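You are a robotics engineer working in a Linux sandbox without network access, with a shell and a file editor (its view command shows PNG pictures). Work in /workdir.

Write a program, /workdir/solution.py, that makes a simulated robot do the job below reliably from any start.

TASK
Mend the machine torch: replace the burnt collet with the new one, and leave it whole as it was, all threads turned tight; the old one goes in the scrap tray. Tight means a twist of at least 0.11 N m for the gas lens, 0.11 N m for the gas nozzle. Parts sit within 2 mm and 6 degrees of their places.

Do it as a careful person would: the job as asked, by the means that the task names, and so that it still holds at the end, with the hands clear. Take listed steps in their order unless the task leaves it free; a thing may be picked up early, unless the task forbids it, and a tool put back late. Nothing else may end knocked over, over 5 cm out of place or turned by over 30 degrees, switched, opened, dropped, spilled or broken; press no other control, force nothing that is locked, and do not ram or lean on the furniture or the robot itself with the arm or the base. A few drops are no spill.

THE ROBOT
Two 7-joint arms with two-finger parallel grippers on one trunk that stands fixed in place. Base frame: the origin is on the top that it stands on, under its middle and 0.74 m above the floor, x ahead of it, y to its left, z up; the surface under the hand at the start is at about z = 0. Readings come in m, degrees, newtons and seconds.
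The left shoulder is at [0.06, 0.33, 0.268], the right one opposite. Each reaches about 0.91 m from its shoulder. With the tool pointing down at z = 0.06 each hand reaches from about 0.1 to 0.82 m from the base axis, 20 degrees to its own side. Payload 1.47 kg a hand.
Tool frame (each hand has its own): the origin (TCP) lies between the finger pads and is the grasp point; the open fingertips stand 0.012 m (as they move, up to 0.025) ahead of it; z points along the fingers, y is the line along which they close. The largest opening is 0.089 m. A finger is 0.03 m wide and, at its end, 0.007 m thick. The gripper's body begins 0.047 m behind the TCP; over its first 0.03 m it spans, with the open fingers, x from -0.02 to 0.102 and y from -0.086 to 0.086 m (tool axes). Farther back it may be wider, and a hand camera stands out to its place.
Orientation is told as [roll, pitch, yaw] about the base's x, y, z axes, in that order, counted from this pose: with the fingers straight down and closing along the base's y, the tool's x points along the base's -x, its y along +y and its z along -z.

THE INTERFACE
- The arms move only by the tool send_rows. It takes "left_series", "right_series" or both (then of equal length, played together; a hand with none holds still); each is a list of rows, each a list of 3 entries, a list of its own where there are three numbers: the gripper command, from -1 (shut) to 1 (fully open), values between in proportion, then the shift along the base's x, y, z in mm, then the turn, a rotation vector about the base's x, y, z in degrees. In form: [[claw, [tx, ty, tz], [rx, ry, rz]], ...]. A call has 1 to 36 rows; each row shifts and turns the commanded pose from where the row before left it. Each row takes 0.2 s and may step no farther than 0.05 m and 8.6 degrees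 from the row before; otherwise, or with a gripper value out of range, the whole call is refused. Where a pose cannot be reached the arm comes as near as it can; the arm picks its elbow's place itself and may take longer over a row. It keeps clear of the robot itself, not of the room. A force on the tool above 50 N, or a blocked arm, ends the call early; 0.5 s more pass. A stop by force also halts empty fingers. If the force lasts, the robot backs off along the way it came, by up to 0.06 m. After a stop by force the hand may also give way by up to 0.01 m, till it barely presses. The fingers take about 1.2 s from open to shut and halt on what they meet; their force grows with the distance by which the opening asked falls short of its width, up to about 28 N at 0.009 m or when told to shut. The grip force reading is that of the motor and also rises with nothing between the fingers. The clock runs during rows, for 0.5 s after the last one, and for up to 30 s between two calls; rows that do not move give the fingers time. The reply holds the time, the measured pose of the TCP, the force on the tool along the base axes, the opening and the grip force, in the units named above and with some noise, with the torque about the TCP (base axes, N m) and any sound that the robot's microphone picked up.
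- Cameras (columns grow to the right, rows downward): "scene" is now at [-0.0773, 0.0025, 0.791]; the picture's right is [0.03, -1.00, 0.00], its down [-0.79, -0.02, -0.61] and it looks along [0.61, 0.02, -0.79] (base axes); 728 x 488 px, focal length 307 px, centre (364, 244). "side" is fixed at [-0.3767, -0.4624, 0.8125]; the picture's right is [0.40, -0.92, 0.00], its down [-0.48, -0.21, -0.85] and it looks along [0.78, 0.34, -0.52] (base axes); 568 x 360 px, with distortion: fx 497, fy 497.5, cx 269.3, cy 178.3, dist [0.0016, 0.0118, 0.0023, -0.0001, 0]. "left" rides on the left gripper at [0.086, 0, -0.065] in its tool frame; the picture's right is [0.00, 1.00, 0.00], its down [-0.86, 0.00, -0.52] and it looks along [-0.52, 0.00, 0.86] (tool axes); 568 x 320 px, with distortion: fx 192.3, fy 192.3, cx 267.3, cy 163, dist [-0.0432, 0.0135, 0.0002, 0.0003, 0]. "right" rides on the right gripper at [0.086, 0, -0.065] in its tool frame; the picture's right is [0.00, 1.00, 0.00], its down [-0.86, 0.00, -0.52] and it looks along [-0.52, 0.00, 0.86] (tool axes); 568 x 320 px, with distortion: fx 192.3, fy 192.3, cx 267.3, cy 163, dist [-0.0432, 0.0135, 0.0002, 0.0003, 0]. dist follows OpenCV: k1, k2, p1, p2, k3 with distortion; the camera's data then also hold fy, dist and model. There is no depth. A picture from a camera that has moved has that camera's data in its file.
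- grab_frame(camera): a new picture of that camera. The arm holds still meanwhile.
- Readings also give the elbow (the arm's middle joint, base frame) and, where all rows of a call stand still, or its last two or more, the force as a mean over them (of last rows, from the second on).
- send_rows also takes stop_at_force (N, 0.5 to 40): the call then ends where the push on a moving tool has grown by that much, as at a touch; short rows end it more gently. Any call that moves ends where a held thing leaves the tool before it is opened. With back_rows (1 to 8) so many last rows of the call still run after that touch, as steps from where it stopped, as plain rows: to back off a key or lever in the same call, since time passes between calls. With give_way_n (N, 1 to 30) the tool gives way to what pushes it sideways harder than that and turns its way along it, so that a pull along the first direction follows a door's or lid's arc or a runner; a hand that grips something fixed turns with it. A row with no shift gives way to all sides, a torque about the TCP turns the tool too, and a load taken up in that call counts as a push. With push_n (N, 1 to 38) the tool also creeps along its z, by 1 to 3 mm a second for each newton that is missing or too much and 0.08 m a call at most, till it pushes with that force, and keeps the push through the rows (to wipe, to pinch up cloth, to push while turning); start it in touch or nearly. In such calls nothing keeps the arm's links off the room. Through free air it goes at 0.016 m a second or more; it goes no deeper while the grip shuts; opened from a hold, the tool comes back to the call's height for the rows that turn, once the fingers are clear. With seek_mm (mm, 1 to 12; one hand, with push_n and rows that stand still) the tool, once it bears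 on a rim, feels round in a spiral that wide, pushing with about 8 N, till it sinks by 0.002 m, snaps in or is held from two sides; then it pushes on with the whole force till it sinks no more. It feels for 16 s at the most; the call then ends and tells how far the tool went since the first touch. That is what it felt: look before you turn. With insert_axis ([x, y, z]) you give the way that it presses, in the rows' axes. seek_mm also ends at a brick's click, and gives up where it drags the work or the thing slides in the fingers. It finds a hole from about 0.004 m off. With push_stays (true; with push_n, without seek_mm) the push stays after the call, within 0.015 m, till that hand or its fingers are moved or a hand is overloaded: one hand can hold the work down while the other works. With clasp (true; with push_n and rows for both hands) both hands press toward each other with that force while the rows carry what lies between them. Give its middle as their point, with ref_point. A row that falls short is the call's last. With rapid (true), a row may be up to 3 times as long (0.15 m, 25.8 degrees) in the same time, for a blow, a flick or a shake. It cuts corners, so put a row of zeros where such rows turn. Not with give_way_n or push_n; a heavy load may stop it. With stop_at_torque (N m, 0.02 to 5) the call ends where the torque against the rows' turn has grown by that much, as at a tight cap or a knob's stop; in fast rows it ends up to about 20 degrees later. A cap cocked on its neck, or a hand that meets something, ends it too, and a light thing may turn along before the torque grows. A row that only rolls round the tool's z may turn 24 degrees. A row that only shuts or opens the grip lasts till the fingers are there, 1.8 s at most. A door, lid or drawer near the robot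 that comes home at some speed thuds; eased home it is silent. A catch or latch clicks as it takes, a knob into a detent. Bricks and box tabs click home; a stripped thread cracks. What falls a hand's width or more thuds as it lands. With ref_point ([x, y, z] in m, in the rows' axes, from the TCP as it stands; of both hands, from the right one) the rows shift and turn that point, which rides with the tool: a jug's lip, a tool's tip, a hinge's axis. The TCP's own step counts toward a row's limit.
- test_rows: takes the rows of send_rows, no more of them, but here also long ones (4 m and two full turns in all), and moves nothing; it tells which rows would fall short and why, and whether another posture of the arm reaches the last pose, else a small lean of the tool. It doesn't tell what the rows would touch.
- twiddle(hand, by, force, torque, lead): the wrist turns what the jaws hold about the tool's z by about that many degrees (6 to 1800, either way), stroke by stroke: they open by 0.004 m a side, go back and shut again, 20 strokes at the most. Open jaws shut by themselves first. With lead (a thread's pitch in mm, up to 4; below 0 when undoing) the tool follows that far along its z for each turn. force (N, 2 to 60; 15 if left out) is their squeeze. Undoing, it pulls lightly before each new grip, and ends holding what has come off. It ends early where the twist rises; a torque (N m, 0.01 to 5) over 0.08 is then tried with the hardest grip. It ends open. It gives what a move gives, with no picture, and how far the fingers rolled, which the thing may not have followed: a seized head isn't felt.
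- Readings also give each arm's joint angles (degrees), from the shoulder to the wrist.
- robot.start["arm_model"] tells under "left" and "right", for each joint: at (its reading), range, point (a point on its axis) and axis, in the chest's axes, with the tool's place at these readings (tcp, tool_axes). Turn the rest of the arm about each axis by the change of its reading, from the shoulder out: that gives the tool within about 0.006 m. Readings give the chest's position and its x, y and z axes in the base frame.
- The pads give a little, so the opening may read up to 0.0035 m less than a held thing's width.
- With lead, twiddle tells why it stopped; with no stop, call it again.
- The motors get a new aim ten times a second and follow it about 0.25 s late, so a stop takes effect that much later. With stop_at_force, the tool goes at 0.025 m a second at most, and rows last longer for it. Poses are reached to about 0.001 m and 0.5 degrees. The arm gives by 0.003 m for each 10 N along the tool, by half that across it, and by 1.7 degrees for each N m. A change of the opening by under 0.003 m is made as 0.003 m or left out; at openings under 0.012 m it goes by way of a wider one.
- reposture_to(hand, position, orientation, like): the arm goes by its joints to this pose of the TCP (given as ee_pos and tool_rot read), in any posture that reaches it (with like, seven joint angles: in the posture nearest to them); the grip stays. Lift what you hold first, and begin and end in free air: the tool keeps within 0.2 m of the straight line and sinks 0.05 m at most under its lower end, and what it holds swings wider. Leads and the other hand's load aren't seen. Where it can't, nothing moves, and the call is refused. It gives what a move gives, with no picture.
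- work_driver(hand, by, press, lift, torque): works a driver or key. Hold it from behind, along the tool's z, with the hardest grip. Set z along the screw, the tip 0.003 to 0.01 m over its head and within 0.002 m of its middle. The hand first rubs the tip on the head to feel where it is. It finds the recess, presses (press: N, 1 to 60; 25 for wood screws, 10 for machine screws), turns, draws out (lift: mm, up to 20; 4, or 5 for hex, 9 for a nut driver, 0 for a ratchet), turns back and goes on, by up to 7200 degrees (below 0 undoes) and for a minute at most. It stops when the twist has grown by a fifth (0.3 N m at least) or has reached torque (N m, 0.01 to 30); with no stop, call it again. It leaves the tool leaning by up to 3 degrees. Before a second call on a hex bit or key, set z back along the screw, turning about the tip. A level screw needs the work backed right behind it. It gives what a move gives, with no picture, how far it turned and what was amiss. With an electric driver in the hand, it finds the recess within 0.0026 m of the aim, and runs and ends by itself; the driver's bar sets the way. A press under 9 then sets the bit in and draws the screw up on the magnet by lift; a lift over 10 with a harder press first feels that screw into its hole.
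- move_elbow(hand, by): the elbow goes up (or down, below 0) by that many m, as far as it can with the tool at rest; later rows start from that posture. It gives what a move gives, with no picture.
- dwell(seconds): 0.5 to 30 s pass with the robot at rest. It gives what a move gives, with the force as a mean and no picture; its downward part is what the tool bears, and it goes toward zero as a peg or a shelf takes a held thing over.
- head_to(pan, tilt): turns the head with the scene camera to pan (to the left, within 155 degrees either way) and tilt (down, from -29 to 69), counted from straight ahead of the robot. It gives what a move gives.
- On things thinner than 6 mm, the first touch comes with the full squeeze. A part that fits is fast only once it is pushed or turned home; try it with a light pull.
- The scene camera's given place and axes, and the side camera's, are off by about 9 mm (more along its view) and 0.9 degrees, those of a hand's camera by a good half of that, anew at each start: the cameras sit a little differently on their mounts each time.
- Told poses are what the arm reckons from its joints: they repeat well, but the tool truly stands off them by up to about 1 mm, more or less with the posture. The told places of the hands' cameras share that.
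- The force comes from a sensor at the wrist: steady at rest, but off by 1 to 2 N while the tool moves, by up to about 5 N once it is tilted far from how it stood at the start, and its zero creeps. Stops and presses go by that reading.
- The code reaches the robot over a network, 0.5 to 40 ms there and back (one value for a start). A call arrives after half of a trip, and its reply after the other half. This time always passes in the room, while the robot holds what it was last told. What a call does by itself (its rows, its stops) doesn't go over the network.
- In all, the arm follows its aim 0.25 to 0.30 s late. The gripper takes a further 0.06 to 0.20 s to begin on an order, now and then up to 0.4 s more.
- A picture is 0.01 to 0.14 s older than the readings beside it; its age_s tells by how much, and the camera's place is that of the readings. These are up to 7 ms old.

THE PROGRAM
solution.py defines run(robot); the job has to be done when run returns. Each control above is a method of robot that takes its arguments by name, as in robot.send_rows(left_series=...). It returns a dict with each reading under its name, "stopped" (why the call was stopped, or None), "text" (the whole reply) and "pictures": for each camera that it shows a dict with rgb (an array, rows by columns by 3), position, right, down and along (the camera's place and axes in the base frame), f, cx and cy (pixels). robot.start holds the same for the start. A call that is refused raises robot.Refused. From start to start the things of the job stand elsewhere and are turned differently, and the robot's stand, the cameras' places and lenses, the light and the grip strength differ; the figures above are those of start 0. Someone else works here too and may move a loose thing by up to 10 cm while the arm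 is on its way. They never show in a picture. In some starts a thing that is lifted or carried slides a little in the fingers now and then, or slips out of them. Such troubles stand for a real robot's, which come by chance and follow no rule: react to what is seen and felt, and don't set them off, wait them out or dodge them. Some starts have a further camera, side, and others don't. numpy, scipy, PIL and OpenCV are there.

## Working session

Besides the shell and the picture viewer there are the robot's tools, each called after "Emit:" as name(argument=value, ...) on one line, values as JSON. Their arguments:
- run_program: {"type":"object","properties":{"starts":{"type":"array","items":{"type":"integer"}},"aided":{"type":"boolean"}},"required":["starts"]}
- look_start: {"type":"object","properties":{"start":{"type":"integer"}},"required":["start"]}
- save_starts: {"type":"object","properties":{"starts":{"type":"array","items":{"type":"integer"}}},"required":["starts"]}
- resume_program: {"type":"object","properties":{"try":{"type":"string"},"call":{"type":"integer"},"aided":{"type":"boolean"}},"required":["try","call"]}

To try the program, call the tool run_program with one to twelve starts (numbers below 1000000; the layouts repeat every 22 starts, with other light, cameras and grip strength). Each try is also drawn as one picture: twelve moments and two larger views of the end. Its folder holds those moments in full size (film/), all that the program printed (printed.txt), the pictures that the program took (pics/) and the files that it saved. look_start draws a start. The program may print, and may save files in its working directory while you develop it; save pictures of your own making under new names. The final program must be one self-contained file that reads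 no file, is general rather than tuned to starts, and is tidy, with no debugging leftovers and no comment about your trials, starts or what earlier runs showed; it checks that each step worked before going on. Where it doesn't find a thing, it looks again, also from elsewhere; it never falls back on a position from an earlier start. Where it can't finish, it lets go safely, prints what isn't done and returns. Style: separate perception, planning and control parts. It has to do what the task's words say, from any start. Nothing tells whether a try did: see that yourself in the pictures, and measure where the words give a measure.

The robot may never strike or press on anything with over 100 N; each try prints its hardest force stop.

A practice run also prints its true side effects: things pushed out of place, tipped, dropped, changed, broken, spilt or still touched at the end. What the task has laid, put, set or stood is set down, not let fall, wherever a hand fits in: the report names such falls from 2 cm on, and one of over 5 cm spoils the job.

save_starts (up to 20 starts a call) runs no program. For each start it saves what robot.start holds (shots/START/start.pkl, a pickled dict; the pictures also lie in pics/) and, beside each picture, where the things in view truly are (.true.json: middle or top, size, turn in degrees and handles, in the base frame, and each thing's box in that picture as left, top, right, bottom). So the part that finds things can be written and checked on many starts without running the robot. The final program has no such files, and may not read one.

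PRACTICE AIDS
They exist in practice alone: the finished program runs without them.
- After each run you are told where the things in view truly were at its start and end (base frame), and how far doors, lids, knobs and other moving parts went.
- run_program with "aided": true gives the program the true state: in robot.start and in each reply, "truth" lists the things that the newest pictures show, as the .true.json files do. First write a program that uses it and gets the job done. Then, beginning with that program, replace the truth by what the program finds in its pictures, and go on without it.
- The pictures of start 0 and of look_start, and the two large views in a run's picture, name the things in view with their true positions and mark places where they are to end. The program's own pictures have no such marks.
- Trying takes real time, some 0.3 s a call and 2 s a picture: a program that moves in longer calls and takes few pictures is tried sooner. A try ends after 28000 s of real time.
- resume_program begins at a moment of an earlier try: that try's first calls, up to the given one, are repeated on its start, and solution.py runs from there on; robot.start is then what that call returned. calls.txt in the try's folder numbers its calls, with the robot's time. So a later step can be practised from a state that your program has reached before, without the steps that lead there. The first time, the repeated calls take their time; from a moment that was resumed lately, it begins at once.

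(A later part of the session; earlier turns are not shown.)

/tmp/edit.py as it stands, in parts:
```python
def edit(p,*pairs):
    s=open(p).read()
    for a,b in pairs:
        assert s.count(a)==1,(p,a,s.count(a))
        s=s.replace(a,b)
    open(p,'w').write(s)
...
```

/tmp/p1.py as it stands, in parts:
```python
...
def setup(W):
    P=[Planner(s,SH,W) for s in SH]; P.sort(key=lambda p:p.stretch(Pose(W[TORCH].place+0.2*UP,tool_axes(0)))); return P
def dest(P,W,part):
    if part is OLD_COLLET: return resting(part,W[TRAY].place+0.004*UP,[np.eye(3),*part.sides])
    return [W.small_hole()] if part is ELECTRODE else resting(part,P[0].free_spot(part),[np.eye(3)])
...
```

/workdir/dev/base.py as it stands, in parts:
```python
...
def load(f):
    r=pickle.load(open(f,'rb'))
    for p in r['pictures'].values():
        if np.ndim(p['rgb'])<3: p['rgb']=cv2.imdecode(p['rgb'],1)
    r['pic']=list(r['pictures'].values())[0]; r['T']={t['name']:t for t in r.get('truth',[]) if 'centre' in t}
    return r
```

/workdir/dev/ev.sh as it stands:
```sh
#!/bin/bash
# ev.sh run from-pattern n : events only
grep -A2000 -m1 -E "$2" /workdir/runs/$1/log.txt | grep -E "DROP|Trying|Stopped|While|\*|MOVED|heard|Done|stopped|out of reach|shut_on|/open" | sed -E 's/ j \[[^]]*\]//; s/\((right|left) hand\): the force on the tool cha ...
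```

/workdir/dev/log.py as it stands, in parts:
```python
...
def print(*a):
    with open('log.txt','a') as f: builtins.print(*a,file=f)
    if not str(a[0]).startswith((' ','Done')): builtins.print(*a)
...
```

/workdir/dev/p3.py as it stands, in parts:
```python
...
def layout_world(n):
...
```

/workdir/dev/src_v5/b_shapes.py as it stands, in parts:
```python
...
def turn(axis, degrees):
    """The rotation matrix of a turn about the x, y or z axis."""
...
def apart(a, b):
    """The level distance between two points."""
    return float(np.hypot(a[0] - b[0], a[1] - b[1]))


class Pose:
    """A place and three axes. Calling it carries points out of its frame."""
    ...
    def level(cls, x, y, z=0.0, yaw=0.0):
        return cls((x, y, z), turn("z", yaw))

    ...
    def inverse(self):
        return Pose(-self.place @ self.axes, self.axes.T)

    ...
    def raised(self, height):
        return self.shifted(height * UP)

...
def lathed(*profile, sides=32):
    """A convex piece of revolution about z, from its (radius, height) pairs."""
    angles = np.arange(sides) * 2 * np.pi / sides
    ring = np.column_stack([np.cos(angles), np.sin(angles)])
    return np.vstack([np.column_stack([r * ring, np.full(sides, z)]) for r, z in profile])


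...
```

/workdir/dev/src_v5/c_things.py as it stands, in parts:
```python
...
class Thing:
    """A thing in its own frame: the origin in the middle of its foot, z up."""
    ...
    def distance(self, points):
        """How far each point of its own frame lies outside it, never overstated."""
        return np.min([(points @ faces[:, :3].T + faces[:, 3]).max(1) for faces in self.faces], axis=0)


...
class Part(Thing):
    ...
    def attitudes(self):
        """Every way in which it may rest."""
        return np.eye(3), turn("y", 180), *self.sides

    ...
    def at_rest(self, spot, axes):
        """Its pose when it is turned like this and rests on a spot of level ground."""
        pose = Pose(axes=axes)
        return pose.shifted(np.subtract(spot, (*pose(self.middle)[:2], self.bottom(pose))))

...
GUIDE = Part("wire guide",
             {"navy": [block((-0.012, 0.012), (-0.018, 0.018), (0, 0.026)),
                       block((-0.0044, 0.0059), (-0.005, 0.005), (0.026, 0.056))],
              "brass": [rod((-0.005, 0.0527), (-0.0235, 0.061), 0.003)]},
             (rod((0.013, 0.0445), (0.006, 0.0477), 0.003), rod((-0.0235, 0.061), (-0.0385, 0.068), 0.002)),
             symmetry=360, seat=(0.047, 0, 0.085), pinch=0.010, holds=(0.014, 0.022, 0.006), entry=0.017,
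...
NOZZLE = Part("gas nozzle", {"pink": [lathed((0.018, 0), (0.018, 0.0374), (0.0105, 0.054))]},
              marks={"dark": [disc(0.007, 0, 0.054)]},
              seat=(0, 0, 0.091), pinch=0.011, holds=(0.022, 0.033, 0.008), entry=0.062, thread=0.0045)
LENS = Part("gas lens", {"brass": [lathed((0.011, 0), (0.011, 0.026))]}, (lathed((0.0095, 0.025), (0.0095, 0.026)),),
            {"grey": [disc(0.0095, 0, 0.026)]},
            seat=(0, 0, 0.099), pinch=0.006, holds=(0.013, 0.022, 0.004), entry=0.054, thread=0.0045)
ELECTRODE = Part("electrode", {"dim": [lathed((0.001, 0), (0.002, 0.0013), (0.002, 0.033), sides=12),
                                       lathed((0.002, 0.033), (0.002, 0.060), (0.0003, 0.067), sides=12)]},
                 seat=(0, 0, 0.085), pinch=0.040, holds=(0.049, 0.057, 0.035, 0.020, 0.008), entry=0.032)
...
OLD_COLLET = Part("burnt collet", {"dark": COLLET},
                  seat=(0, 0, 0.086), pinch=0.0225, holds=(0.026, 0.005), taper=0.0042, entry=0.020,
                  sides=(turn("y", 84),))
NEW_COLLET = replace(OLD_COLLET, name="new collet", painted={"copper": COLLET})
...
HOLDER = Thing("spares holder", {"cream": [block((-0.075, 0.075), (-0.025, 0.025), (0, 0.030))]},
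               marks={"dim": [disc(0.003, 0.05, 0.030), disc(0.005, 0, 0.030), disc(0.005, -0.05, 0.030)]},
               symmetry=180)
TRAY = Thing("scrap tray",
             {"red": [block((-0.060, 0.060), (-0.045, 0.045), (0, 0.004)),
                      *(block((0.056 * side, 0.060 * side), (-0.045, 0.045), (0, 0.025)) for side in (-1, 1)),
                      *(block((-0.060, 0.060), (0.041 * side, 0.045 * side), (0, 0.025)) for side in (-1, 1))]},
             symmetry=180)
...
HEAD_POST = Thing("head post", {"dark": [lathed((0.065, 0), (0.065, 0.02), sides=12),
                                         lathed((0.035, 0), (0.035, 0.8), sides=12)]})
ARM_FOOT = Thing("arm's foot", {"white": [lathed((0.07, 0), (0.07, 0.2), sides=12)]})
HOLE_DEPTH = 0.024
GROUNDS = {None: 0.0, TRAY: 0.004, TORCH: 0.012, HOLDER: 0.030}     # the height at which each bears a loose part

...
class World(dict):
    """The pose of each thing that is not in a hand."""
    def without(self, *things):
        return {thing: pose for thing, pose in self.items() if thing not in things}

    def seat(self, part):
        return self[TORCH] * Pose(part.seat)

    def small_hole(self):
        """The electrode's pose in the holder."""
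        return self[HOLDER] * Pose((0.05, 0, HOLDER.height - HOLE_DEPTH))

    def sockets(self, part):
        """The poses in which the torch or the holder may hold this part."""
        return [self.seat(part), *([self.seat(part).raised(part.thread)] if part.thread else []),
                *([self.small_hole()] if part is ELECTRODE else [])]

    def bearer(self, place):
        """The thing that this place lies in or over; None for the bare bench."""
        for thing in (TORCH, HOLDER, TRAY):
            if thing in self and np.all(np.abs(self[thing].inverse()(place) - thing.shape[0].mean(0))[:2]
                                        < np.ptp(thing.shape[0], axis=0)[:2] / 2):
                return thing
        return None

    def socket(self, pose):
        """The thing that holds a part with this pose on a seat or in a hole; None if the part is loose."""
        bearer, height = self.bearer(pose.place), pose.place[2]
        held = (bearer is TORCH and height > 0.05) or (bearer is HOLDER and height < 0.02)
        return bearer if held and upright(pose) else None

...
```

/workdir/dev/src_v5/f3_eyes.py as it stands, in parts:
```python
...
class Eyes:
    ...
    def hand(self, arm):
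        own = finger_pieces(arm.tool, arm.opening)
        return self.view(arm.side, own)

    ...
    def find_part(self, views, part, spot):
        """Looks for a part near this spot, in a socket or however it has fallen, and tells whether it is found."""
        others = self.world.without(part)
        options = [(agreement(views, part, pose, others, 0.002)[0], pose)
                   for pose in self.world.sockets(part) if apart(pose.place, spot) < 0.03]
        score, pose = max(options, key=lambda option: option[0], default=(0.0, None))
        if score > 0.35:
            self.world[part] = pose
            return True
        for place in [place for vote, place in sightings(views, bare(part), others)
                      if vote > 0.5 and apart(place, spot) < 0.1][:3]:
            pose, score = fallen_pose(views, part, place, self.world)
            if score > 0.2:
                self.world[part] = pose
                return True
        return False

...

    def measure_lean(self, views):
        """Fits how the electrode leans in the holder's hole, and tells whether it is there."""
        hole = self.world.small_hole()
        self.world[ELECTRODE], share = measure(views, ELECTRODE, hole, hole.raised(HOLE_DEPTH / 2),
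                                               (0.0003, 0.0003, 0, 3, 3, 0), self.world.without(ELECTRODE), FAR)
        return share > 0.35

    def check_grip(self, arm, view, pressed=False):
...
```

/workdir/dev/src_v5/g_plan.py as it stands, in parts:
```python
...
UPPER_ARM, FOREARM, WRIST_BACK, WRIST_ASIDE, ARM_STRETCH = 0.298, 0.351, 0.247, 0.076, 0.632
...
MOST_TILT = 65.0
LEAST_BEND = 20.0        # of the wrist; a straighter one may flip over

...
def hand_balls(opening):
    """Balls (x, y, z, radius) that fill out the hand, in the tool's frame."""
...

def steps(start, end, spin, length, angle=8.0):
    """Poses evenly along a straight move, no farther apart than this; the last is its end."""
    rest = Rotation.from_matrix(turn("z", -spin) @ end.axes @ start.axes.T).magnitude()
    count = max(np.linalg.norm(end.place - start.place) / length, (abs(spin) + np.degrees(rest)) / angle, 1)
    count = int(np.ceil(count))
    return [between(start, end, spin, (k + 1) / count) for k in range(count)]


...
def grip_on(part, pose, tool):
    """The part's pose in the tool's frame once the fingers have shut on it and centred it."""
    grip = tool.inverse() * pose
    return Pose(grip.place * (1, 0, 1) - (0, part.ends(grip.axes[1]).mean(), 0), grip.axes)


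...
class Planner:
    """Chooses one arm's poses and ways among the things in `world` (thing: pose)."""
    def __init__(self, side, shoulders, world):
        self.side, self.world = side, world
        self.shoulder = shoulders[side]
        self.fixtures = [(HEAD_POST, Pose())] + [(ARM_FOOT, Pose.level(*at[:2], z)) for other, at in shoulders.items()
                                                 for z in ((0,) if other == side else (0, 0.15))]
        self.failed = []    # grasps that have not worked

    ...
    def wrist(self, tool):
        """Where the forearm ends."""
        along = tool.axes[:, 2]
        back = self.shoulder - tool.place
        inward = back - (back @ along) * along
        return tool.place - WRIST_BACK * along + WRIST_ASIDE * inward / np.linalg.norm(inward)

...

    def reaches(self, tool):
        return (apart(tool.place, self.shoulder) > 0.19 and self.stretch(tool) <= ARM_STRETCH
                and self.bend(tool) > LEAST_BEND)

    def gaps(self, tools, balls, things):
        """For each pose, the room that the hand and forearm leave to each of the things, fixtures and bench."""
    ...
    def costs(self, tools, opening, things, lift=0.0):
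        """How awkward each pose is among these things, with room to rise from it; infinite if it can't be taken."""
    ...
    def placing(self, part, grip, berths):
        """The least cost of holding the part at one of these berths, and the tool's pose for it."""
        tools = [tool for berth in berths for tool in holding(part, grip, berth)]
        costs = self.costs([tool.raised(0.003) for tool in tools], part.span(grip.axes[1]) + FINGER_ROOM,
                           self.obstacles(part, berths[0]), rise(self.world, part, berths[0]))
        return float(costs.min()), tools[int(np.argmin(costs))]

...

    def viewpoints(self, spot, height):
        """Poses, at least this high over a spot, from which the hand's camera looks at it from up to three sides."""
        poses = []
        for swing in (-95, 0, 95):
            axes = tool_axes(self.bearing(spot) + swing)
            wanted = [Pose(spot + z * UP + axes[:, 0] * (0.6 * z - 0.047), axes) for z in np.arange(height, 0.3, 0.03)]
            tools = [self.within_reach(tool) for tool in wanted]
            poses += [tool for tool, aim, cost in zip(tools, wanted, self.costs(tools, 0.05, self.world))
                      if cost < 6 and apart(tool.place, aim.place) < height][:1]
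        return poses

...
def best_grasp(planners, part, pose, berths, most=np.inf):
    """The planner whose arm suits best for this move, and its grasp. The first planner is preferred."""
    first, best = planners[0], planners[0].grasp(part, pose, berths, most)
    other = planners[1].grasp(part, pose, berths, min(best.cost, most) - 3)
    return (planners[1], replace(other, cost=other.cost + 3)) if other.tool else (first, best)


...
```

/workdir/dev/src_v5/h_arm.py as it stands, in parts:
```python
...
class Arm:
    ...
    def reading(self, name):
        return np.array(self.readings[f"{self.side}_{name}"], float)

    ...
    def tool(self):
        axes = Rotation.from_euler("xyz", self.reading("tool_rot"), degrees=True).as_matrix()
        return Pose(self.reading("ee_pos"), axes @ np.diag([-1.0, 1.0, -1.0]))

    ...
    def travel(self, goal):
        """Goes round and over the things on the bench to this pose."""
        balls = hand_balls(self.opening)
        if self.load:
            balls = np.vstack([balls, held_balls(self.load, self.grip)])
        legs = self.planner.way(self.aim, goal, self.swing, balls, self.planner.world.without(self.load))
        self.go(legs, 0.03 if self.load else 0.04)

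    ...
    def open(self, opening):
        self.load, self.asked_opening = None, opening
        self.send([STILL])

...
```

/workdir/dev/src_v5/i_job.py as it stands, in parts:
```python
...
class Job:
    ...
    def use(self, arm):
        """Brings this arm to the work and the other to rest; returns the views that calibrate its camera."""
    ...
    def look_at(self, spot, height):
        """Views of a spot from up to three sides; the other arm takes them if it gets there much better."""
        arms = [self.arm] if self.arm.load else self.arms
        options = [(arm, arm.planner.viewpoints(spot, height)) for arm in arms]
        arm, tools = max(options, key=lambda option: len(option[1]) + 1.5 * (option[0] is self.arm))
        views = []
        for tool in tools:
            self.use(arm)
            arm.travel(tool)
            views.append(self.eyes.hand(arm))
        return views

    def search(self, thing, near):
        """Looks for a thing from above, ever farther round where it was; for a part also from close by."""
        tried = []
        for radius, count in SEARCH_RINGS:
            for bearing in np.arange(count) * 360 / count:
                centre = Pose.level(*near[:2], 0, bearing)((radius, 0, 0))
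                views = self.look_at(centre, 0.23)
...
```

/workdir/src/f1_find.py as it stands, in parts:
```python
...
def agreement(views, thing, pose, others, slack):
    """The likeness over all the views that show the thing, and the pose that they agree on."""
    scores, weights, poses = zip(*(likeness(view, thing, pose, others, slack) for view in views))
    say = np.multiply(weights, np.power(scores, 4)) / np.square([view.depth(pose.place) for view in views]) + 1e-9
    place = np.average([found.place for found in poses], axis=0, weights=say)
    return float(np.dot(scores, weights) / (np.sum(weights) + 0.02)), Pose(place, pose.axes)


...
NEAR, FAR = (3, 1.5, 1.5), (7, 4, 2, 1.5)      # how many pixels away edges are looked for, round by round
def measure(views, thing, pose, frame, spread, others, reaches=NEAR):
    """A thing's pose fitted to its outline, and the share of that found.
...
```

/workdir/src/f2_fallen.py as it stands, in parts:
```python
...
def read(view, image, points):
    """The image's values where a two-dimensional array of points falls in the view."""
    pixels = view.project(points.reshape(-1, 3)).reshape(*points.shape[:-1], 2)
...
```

```bash
cd /workdir && cat > /tmp/el.py <<'EOF'
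exec(open('/workdir/dev/harn.py').read())
sh={'left':np.array([0.06,0.33,0.268]),'right':np.array([0.06,-0.33,0.268])}
for d in sorted(glob.glob('/workdir/runs/02[127]_start*')):
    out=[]
    for f in sorted(glob.glob(d+'/v*.pkl')):
        r=pickle.load(open(f,'rb')); side=list(r['pictures'])[0]
        if 'tool' not in r or side+'_elbow' not in r: continue
        P=Planner(side,sh,World()); tool=Pose(*r['tool']); w=P.wrist(tool)-sh[side]; dd=np.linalg.norm(w); u=w/dd
        a=(UPPER_ARM**2-FOREARM**2+dd*dd)/(2*dd); rr=np.sqrt(max(UPPER_ARM**2-a*a,0)); top=sh[side][2]+a*u[2]+rr*np.sqrt(1-u[2]**2)
        out.append(1000*(top-r[side+'_elbow'][2]))
    out=np.array(out); print(d[-12:],len(out),np.round(np.percentile(out,[0,50,90,100])) if len(out) else r.keys(),np.round(out[:5]))
EOF
python3 /tmp/el.py
```

```text
s/021_start1 0 dict_keys(['stopped', 'text', 'taken', 'truth', 'pictures', 'world', 'mounts', 'tool', 'opening', 'load', 'grip', 'tag']) []
022_start396 0 dict_keys(['stopped', 'text', 'taken', 'truth', 'pictures', 'world', 'mounts', 'tool', 'opening', 'load', 'grip', 'tag']) []
022_start398 0 dict_keys(['stopped', 'text', 'taken', 'truth', 'pictures', 'world', 'mounts', 'tool', 'opening', 'load', 'grip', 'tag']) []
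022_start399 0 dict_keys(['stopped', 'text', 'taken', 'truth', 'pictures', 'world', 'mounts', 'tool', 'opening', 'load', 'grip', 'tag']) []
022_start400 0 dict_keys(['stopped', 'text', 'taken', 'truth', 'pictures', 'world', 'mounts', 'tool', 'opening', 'load', 'grip', 'tag']) []
022_start401 0 dict_keys(['stopped', 'text', 'taken', 'truth', 'pictures', 'world', 'mounts', 'tool', 'opening', 'load', 'grip', 'tag']) []
022_start402 0 dict_keys(['stopped', 'text', 'taken', 'truth', 'pictures', 'world', 'mounts', 'tool', 'opening', 'load', 'grip', 'tag']) []
022_start405 0 dict_keys(['stopped', 'text', 'taken', 'truth', 'pictures', 'world', 'mounts', 'tool', 'opening', 'load', 'grip', 'tag']) []
022_start410 0 dict_keys(['stopped', 'text', 'taken', 'truth', 'pictures', 'world', 'mounts', 'tool', 'opening', 'load', 'grip', 'tag']) []
022_start411 0 dict_keys(['stopped', 'text', 'taken', 'truth', 'pictures', 'world', 'mounts', 'tool', 'opening', 'load', 'grip', 'tag']) []
022_start412 0 dict_keys(['stopped', 'text', 'taken', 'truth', 'pictures', 'world', 'mounts', 'tool', 'opening', 'load', 'grip', 'tag']) []
022_start413 0 dict_keys(['stopped', 'text', 'taken', 'truth', 'pictures', 'world', 'mounts', 'tool', 'opening', 'load', 'grip', 'tag']) []
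022_start415 0 dict_keys(['stopped', 'text', 'taken', 'truth', 'pictures', 'world', 'mounts', 'tool', 'opening', 'load', 'grip', 'tag']) []
027_start500 0 dict_keys(['stopped', 'text', 'taken', 'truth', 'pictures', 'world', 'mounts', 'tool', 'opening', 'load', 'grip', 'tag']) []
027_start501 0 dict_keys(['stopped', 'text', 'taken', 'truth', 'pictures', 'world', 'mounts', 'tool', 'opening', 'load', 'grip', 'tag']) []
027_start502 0 dict_keys(['stopped', 'text', 'taken', 'truth', 'pictures', 'world', 'mounts', 'tool', 'opening', 'load', 'grip', 'tag']) []
027_start504 0 dict_keys(['stopped', 'text', 'taken', 'truth', 'pictures', 'world', 'mounts', 'tool', 'opening', 'load', 'grip', 'tag']) []
027_start505 0 dict_keys(['stopped', 'text', 'taken', 'truth', 'pictures', 'world', 'mounts', 'tool', 'opening', 'load', 'grip', 'tag']) []
027_start506 0 dict_keys(['stopped', 'text', 'taken', 'truth', 'pictures', 'world', 'mounts', 'tool', 'opening', 'load', 'grip', 'tag']) []
027_start507 0 dict_keys(['stopped', 'text', 'taken', 'truth', 'pictures', 'world', 'mounts', 'tool', 'opening', 'load', 'grip', 'tag']) []
027_start508 0 dict_keys(['stopped', 'text', 'taken', 'truth', 'pictures', 'world', 'mounts', 'tool', 'opening', 'load', 'grip', 'tag']) []
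027_start509 0 dict_keys(['stopped', 'text', 'taken', 'truth', 'pictures', 'world', 'mounts', 'tool', 'opening', 'load', 'grip', 'tag']) []
027_start510 0 dict_keys(['stopped', 'text', 'taken', 'truth', 'pictures', 'world', 'mounts', 'tool', 'opening', 'load', 'grip', 'tag']) []
```

```bash
cd /workdir && cat > /tmp/el.py <<'EOF'
exec(open('/workdir/dev/harn.py').read())
import re
S=pickle.load(open('/workdir/shots/0/start.pkl','rb'))
sh={'left':np.array([0.06,0.33,0.268]),'right':np.array([0.06,-0.33,0.268])}
def elbow(side,j):
    m=S['arm_model'][side]; p=np.array(m['point'][3])
    for k in (2,1,0):
        R=Rotation.from_rotvec(np.array(m['axis'][k])*(j[k]-m['at'][k]),degrees=True); p=R.apply(p-m['point'][k])+m['point'][k]
    return p+S['chest position']
print(elbow('left',S['left_joint angles']),S['left_elbow'],elbow('right',S['right_joint angles']),S['right_elbow'])
for d in sorted(glob.glob('/workdir/runs/02[127]_start*')):
    out=[]
    f=d+'/log.txt' if os.path.exists(d+'/log.txt') else d+'/printed.txt'
    for l in open(f):
        m=re.match(r'\s+([lr]) .* p (\[.*?\]) e .*? r (\[.*?\]) .* j (\[.*?\])',l)
        if not m: continue
        side={'l':'left','r':'right'}[m[1]]; tool=Pose(eval(m[2]),Rotation.from_euler('xyz',eval(m[3]),degrees=True).as_matrix()@np.diag([-1,1,-1.]))
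        P=Planner(side,sh,World()); w=P.wrist(tool)-sh[side]; dd=np.linalg.norm(w); u=w/dd
        a=(UPPER_ARM**2-FOREARM**2+dd*dd)/(2*dd); rr=np.sqrt(max(UPPER_ARM**2-a*a,0)); top=sh[side][2]+a*u[2]+rr*np.sqrt(1-u[2]**2)
        out.append(1000*(top-elbow(side,eval(m[4]))[2]))
    out=np.array(out); print(d[-12:],len(out),np.round(np.percentile(out,[0,50,90,100])) if len(out) else '',np.round(out[:8]))
EOF
python3 /tmp/el.py
```

```text
[0.0422 0.3473 0.5646] [0.042, 0.3471, 0.5651] [ 0.0492 -0.4883  0.5199] [0.049, -0.488, 0.5198]
s/021_start1 249 [-3.  4. 19. 49.] [ 1. 23.  9. 49. -3. -0.  1.  8.]
022_start396 253 [-2.  8. 28. 39.] [ 1. 23. 39. 37.  0.  4.  5. 13.]
022_start398 251 [-1.  6. 66. 85.] [ 0. 17. 49. 59. 85. 50. 23. 10.]
022_start399 300 [-4.  6. 23. 40.] [ 7. 40.  7. 40.  1.  2.  2.  6.]
022_start400 260 [-3.  4. 20. 46.] [ 0. 22. 12. 46. -1.  2.  3.  7.]
022_start401 263 [-1.  5. 91. 98.] [ 0. 17. 49. 59. 90. 52. 27. 13.]
022_start402 251 [-3. 10. 29. 40.] [ 7. 40.  2. 34. -1.  2.  4. 13.]
022_start405 258 [-1.  0.  1. 40.] [ 0. 25. 30. 40.  1.  0. -0.  1.]
022_start410 257 [  0.  28. 122. 132.] [  0.  15.  17.  40. 101.  63.  31.  16.]
022_start411 260 [  0.  18.  51. 143.] [11. 46.  1. 31.  3. 10. 16. 26.]
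022_start412 271 [ -4.   5.  21. 131.] [28. 65.  2. 36. -2.  1.  5.  7.]
022_start413 272 [-2. -0.  1. 37.] [ 1.  9.  1. 37.  1. -1.  1. -0.]
022_start415 339 [  0.  54. 146. 151.] [  0.  15.  13.  42. 110.  69.  35.  17.]
027_start500 174 [ -3.  13.  46. 204.] [ 7. 42.  8. 39. -2.  4.  6.  9.]
027_start501 406 [ -3.  26. 124. 261.] [ 0. 23.  1. 34.  0.  1.  0.  1.]
027_start502 476 [ -1.  19.  66. 222.] [ 4. 40.  4. 34.  3.  6.  7. 16.]
027_start504 428 [ -3.  10.  49. 226.] [22. 66.  2. 34.  2.  5.  6. 13.]
027_start505 570 [ -3.  15.  71. 119.] [ 6. 36.  2. 34.  3.  7. 10. 19.]
027_start506 217 [-2.  6. 32. 59.] [ 1. 34. 59. 55. -1.  2.  1.  5.]
027_start507 230 [-3.  8. 24. 49.] [ 4. 42.  9. 49.  1.  0.  2.  8.]
027_start508 321 [ -0.  30. 128. 179.] [  0.  26.  16.  42. 125.  85.  45.  24.]
027_start509 382 [ -5.   4.  39. 160.] [ 2. 25.  5. 40. -3.  0. -1.  6.]
027_start510 286 [ -5.   3.  31. 143.] [ 0. 18. 10. 43. -1.  0.  4.  8.]
```

```bash
cd /workdir && python3 - <<'EOF'
exec(open('dev/edit.py').read())
edit('src/c_things.py',
('''ARM_FOOT = Thing("arm's foot", {"white": [lathed((0.07, 0), (0.07, 0.2), sides=12)]})
''','''ARM_FOOT = Thing("arm's foot", {"white": [lathed((0.07, 0), (0.07, 0.2), sides=12)]})
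RESTING_ARM = Thing("resting arm", {"white": [lathed((0.07, 0), (0.12, 0.22), (0.12, 0.6), sides=12)]})
'''))
edit('src/g_plan.py',
('''        self.fixtures = [(HEAD_POST, Pose())] + [(ARM_FOOT, Pose.level(*at[:2], z)) for other, at in shoulders.items()
                                                 for z in ((0,) if other == side else (0, 0.15))]
''','''        self.fixtures = [(HEAD_POST, Pose()), *((ARM_FOOT if other == side else RESTING_ARM, Pose.level(*at[:2]))
                                                for other, at in shoulders.items())]
'''),
('''    def reaches(self, tool):
''','''    def highest_elbow(self, tool):
        span, stretch = self.wrist(tool) - self.shoulder, self.stretch(tool)
        cosine = (stretch ** 2 + UPPER_ARM ** 2 - FOREARM ** 2) / (2 * stretch * UPPER_ARM)
        return self.shoulder[2] + UPPER_ARM * np.sin(np.arcsin(span[2] / stretch) + np.arccos(np.clip(cosine, -1, 1)))

    def reaches(self, tool):
'''),
('''def steps(start, end, spin, length, angle=8.0):
    """Poses evenly along a straight move, no farther apart than this; the last is its end."""
''','''def steps(start, end, spin, length):
    """Poses evenly along a straight move, no more than this length and a row's turn apart; the last is its end."""
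'''),
('''(abs(spin) + np.degrees(rest)) / angle, 1)''','''(abs(spin) + np.degrees(rest)) / ROW_TURN, 1)'''),
('''LEAST_BEND = 20.0 ''','''ROW_TURN = 8.0
LEAST_BEND = 20.0 '''),
('''    def viewpoints(self, spot, height):''','''    def viewpoints(self, spot, height, opening):'''),
('''            poses += [tool for tool, aim, cost in zip(tools, wanted, self.costs(tools, 0.05, self.world))
                      if cost < 6 and apart(tool.place, aim.place) < height][:1]
''','''            costs, gaps = self.costs(tools, opening, self.world), self.gaps(tools, hand_balls(opening), self.world)
            poses += [tool for tool, aim, cost, gap in zip(tools, wanted, costs, gaps.min(1))
                      if cost < 6 and gap > 0.018 and apart(tool.place, aim.place) < height][:1]
'''))
edit('src/h_arm.py',
('''        """Goes round and over the things on the bench to this pose."""
''','''        """Goes round and over the things on the bench to this pose."""
        sag = self.planner.highest_elbow(self.tool) - self.reading("elbow")[2]
        if sag > 0.1:
            self.readings = self.robot.move_elbow(hand=self.side, by=float(sag))
            self.aim = self.tool
'''))
edit('src/i_job.py',
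('''arm.planner.viewpoints(spot, height))''','''arm.planner.viewpoints(spot, height, arm.opening))'''),
('''            self.use(arm)
            arm.travel(tool)
            views.append(self.eyes.hand(arm))
        return views

    def search''','''            self.use(arm)
            try:
                arm.travel(tool)
            except Slip:
                raise
            except Setback:
                continue
            views.append(self.eyes.hand(arm))
        return views

    def search'''))
EOF
cat dev/p2.py; dev/ev.sh 027_start506 "DROP electrode" 12
```

```text
lib=1
exec(open('/tmp/p1.py').read())
def top(W,extra=(),c=None,s=1500,size=420):
    im=Image.new('RGB',(size,size),(200,200,200)); D=ImageDraw.Draw(im)
    def poly(p,col):
        q=np.column_stack([size/2-(p[:,1]-c[1])*s,size/2-(p[:,0]-c[0])*s]).astype(np.float32); h=cv2.convexHull(q)[:,0]; D.polygon([tuple(a) for a in h],outline=col)
    for t,p in list(W.items())+[(HEAD_POST,Pose())]:
        for pc in placed(t.shape,p): poly(pc,(0,0,0) if not isinstance(t,Part) else (200,0,0))
    return im
if __name__=='__main__' and 'lib2' not in globals():
  ims=[]
  for id,d,name,ww in pickle.load(open('/workdir/dev/fallen_worlds.pkl','rb')):
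    if id in('521/49','522/63','530/58','529/30','528/30','525/16'):
        W=World({ALL[n]:Pose(*p) for n,p in ww.items()}); ims.append(top(W,c=W[ALL[name]].place))
  sheet(ims,3)
DROP electrode [ 0.4623 -0.0756  0.1465]
      r go 3 t 530.8 p [0.547, -0.0787, 0.2103] r [-2.2, -0.3, -150.9] F [-0.2, -0.6, 0.9] w 0.016 heard: thud
Trying again, since the electrode has left the fingers.
      r free_hand/open 1 t 533.1 p [0.5468, -0.0789, 0.2099] r [-2.2, -0.3, -151.0] F [0.0, -0.6, 0.7] w 0.012 
   * find_part True electrode at [ 0.6546 -0.1479  0.002 ] yaw 170.4 lean 90.0 ERR [-0.4  0.1  0. ] tyaw 80.0 ttilt 90
Stopped, since no hand can take the electrode where it has to go.
```

```bash
cd /workdir && cp dev/p1.py dev/p2.py dev/p3.py /tmp/ 2>/dev/null; cat dev/p1.py dev/p3.py; ls runs/027_start506/v*.pkl | tail -2
```

```text
exec(open('/workdir/dev/harn.py').read())
from multiprocessing import Pool
SH={'left':np.array([0.06,0.33,0.268]),'right':np.array([0.06,-0.33,0.268])}
def setup(W):
    P=[Planner(s,SH,W) for s in SH]; P.sort(key=lambda p:p.stretch(Pose(W[TORCH].place+0.2*UP,tool_axes(0)))); return P
def dest(P,W,part):
    if part is OLD_COLLET: return resting(part,W[TRAY].place+0.004*UP,[np.eye(3),*part.sides])
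    return [W.small_hole()] if part is ELECTRODE else resting(part,P[0].free_spot(part),[np.eye(3)])
def plan(W,part):
    P=setup(W); t0=time.time(); txt=''; ok=False
    for _ in range(3):
        pose=W[part]; b=dest(P,W,part); stop=stopover(P,part,pose,b)
        pl,g=best_grasp(P,part,pose,[stop] if stop else b)
        if g.tool is None: txt+=' NONE'; break
        c,goal=pl.placing(part,grip_on(part,pose,g.tool),[stop] if stop else b)
        txt+=f" | {pl.side[0]}{'*' if pl is not P[0] else ''} {'stop' if stop else 'dest'} cost {g.cost:.0f} tilt {tilt_of(g.tool):.0f}>{tilt_of(goal):.0f} open {1000*g.opening:.0f} tips {1000*tips_height(g.tool):.1f}"
        if not stop: ok=True; break
        W[part]=stop
    return ok,txt+' %.1fs'%(time.time()-t0)
def one(w):
    id,d,name,ww=w; W=World({ALL[n]:Pose(*p) for n,p in ww.items()}); part=ALL[name]
    head=f'{id} {name} {W[part].place} lean {angle(W[part].axes[:,2],UP):.0f} in {W.bearer(W[part].place) and W.bearer(W[part].place).name}'
    return head+plan(W,part)[1]
if __name__=='__main__' and 'lib' not in globals():
  with Pool(2) as p:
    for t in p.imap(one,pickle.load(open('/workdir/dev/fallen_worlds.pkl','rb'))): print(t,flush=True)
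# normal flow on all layouts: every step must be direct and cheap
lib=1
exec(open('/tmp/p1.py').read())
def world_of(d):
    r=pickle.load(open(d+'/v008.pkl','rb')); return World({ALL[n]:Pose(*p) for n,p in r['world'].items()})
def layout_world(n):
    T={}
    for f in glob.glob(f'/workdir/shots/{n}/pics/*.true.json'):
        j=json.load(open(f)); j=j if isinstance(j,list) else j.get('things',j)
        T.update({t['name']:t for t in j if 'centre' in t})
    g,i=np.array(T['wire guide']['centre']),np.array(T['insulator ring']['centre'] if 'insulator ring' in T else T['gas nozzle']['centre'])
    W=World({TORCH:Pose.level(i[0],i[1],0,heading(g-i))})
    for p in ORIGINAL_PARTS: W[p]=W.seat(p)
    for t in (HOLDER,TRAY,SLOTTED_BLOCK,LEAFLET,NEW_COLLET):
        if t.name in T: W[t]=true_pose(t,T[t.name])
    return W
def flow(n):
    W=layout_world(n); P=setup(W); txt=f'{n} {P[0].side[0]} missing {[t.name for t in (HOLDER,TRAY,SLOTTED_BLOCK,LEAFLET,NEW_COLLET) if t not in W]}'
    for k,part in enumerate([GUIDE,NOZZLE,LENS,ELECTRODE,OLD_COLLET,NEW_COLLET,ELECTRODE,LENS,NOZZLE,GUIDE]):
        if part not in W or (part is ELECTRODE and HOLDER not in W) or (part is OLD_COLLET and TRAY not in W): continue
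        b=dest(P,W,part) if k<5 else [W.seat(part)]
        pl,g=best_grasp(P,part,W[part],b)
        if g.tool is None: txt+=' NONE'; W[part]=b[0]; continue
        grip=grip_on(part,W[part],g.tool); c,goal=pl.placing(part,grip,b); W[part]=goal*grip
        txt+=f" {g.cost:.0f}{'*' if pl is not P[0] else ''}"+(f'/{tilt_of(g.tool):.0f}' if tilt_of(g.tool)>1 else '')
    return txt
if __name__=='__main__' and 'lib3' not in globals():
  with Pool(2) as p:
    for t in p.imap(flow,range(40)): print(t,flush=True)
runs/027_start506/v057.pkl
runs/027_start506/v058.pkl
```

```bash
cd /workdir && python3 - <<'EOF'
exec(open('dev/edit.py').read())
edit('src/f3_eyes.py',
('''        options = [(agreement(views, part, pose, others, 0.002)[0], pose)
                   for pose in self.world.sockets(part) if apart(pose.place, spot) < 0.03]
        score, pose = max(options, key=lambda option: option[0], default=(0.0, None))
''','''        poses = [pose for pose in self.world.sockets(part) if apart(pose.place, spot) < 0.03]
        poses += [self.leaning(views)[0] for pose in poses if self.world.socket(pose) is HOLDER]
        score, pose = max(((agreement(views, part, pose, others, 0.002)[0], pose) for pose in poses),
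                          key=lambda option: option[0], default=(0.0, None))
'''),
('''    def measure_lean(self, views):
        """Fits how the electrode leans in the holder's hole, and tells whether it is there."""
        hole = self.world.small_hole()
        self.world[ELECTRODE], share = measure(views, ELECTRODE, hole, hole.raised(HOLE_DEPTH / 2),
                                               (0.0003, 0.0003, 0, 3, 3, 0), self.world.without(ELECTRODE), FAR)
        return share > 0.35
''','''    def leaning(self, views):
        """The pose of the electrode as it leans in the holder's hole, and the share of its outline found."""
        hole = self.world.small_hole()
        return measure(views, ELECTRODE, hole, hole.raised(HOLE_DEPTH / 2), (0.0003, 0.0003, 0, 3, 3, 0),
                       self.world.without(ELECTRODE), FAR)

    def measure_lean(self, views):
        """Notes how the electrode leans in the holder's hole, and tells whether it is there."""
        self.world[ELECTRODE], share = self.leaning(views)
        return share > 0.35
'''))
EOF
cat > dev/p4.py <<'EOF'
# random falls: can the planner recover?
lib3=1
exec(open('/workdir/dev/p3.py').read())
import sys
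ORDER=[GUIDE,NOZZLE,LENS,ELECTRODE,OLD_COLLET,NEW_COLLET,ELECTRODE,LENS,NOZZLE,GUIDE]
def stages(n):
    W=layout_world(n); P=setup(W); out=[]
    if any(t not in W for t in (HOLDER,TRAY,NEW_COLLET)): return []
    for k,part in enumerate(ORDER):
        b=dest(P,W,part) if k<5 else [W.seat(part)]
        pl,g=best_grasp(P,part,W[part],b); grip=grip_on(part,W[part],g.tool); c,goal=pl.placing(part,grip,b)
        out.append((k,World(W.without(part)),W[part].place,(goal*grip).place)); W[part]=goal*grip
    return out
def fall(rng,W,part,a,b):
    pts=np.vstack([p[::3] if len(p)>8 else p for p in part.shape]); pts=np.vstack([pts,(pts+part.middle)/2,[part.middle]])
    while True:
        s=a+(b-a)*rng.choice([0,rng.uniform(),rng.uniform(),1])+rng.normal(size=3)*0.05; s[2]=0
        att=part.sides[rng.integers(len(part.sides))] if part is ELECTRODE or rng.uniform()<0.75 else part.attitudes[rng.choice([0,0,0,1])] if part in (LENS,NEW_COLLET,OLD_COLLET) else np.eye(3)
        s[2]=GROUNDS[W.bearer(s)]; pose=part.at_rest(s,turn('z',rng.uniform(0,360))@att)
        if all(t.distance(p.inverse()(pose(pts))).min()>-0.0003 for t,p in W.items()) and HEAD_POST.distance(pose(pts)).min()>0: return pose
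def ser(W): return {k.name:(p.place,p.axes) for k,p in W.items()}
def make(n):
    rng=np.random.default_rng(n); out=[]
    for k,W,a,b in stages(n):
        for _ in range(2 if ORDER[k] is ELECTRODE else 1):
            V=World(W); V[ORDER[k]]=fall(rng,W,ORDER[k],a,b); out.append((f'{n}/{k}',None,ORDER[k].name,ser(V)))
    return out
if __name__=='__main__' and 'lib4' not in globals():
  with Pool(2) as p:
    if not os.path.exists('/workdir/dev/random_falls.pkl'):
        pickle.dump([c for cs in p.imap(make,range(22)) for c in cs],open('/workdir/dev/random_falls.pkl','wb'))
    C=pickle.load(open('/workdir/dev/random_falls.pkl','rb'))
    for i,t in enumerate(p.imap(one,C)): print(i,t,flush=True)
EOF
sed -i "s#/tmp/p1.py#/workdir/dev/p1.py#" dev/p2.py dev/p3.py
dev/build.sh dev/log.py && (OMP_NUM_THREADS=1 nohup python3 dev/p4.py > /tmp/p4.txt 2>&1 &) ; sleep 45; cat /tmp/p4.txt
```

```text
0 0/0 wire guide [ 0.6247 -0.1591  0.0142] lean 90 in None | r dest cost 33 tilt 35>55 open 56 tips 1.9 0.3s
1 0/1 gas nozzle [0.6135 0.1208 0.018 ] lean 90 in None | l* dest cost 42 tilt 55>35 open 56 tips 3.9 0.5s
2 0/2 gas lens [ 0.4677 -0.229   0.011 ] lean 90 in None | r stop cost 6 tilt 0>0 open 46 tips 5.0 | r dest cost 38 tilt 35>55 open 42 tips 2.6 5.6s
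3 0/3 electrode [0.6018 0.0534 0.002 ] lean 90 in None | r stop cost 11 tilt 0>0 open 24 tips 2.0 | r dest cost 38 tilt 45>45 open 24 tips 2.0 9.0s
4 0/3 electrode [ 0.524  -0.1445  0.002 ] lean 90 in None | r stop cost 13 tilt 0>0 open 24 tips 2.0 | r dest cost 39 tilt 45>45 open 24 tips 2.0 9.0s
5 0/4 burnt collet [0.3728 0.0369 0.0082] lean 84 in scrap tray | r dest cost 13 tilt 0>0 open 33 tips 5.7 0.3s
6 0/5 new collet [ 0.6498 -0.0353  0.0162] lean 84 in torch | r stop cost 30 tilt 6>6 open 51 tips 17.8 | r dest cost 32 tilt 35>49 open 33 tips 2.7 5.9s
7 0/6 electrode [ 0.5828 -0.1442  0.002 ] lean 90 in None | r stop cost 16 tilt 0>0 open 24 tips 2.0 | r dest cost 38 tilt 45>45 open 24 tips 2.0 9.7s
8 0/6 electrode [ 0.5082 -0.1113  0.014 ] lean 90 in None | l* stop cost 29 tilt 20>20 open 24 tips 10.2 | r dest cost 39 tilt 45>45 open 24 tips 2.0 14.0s
```

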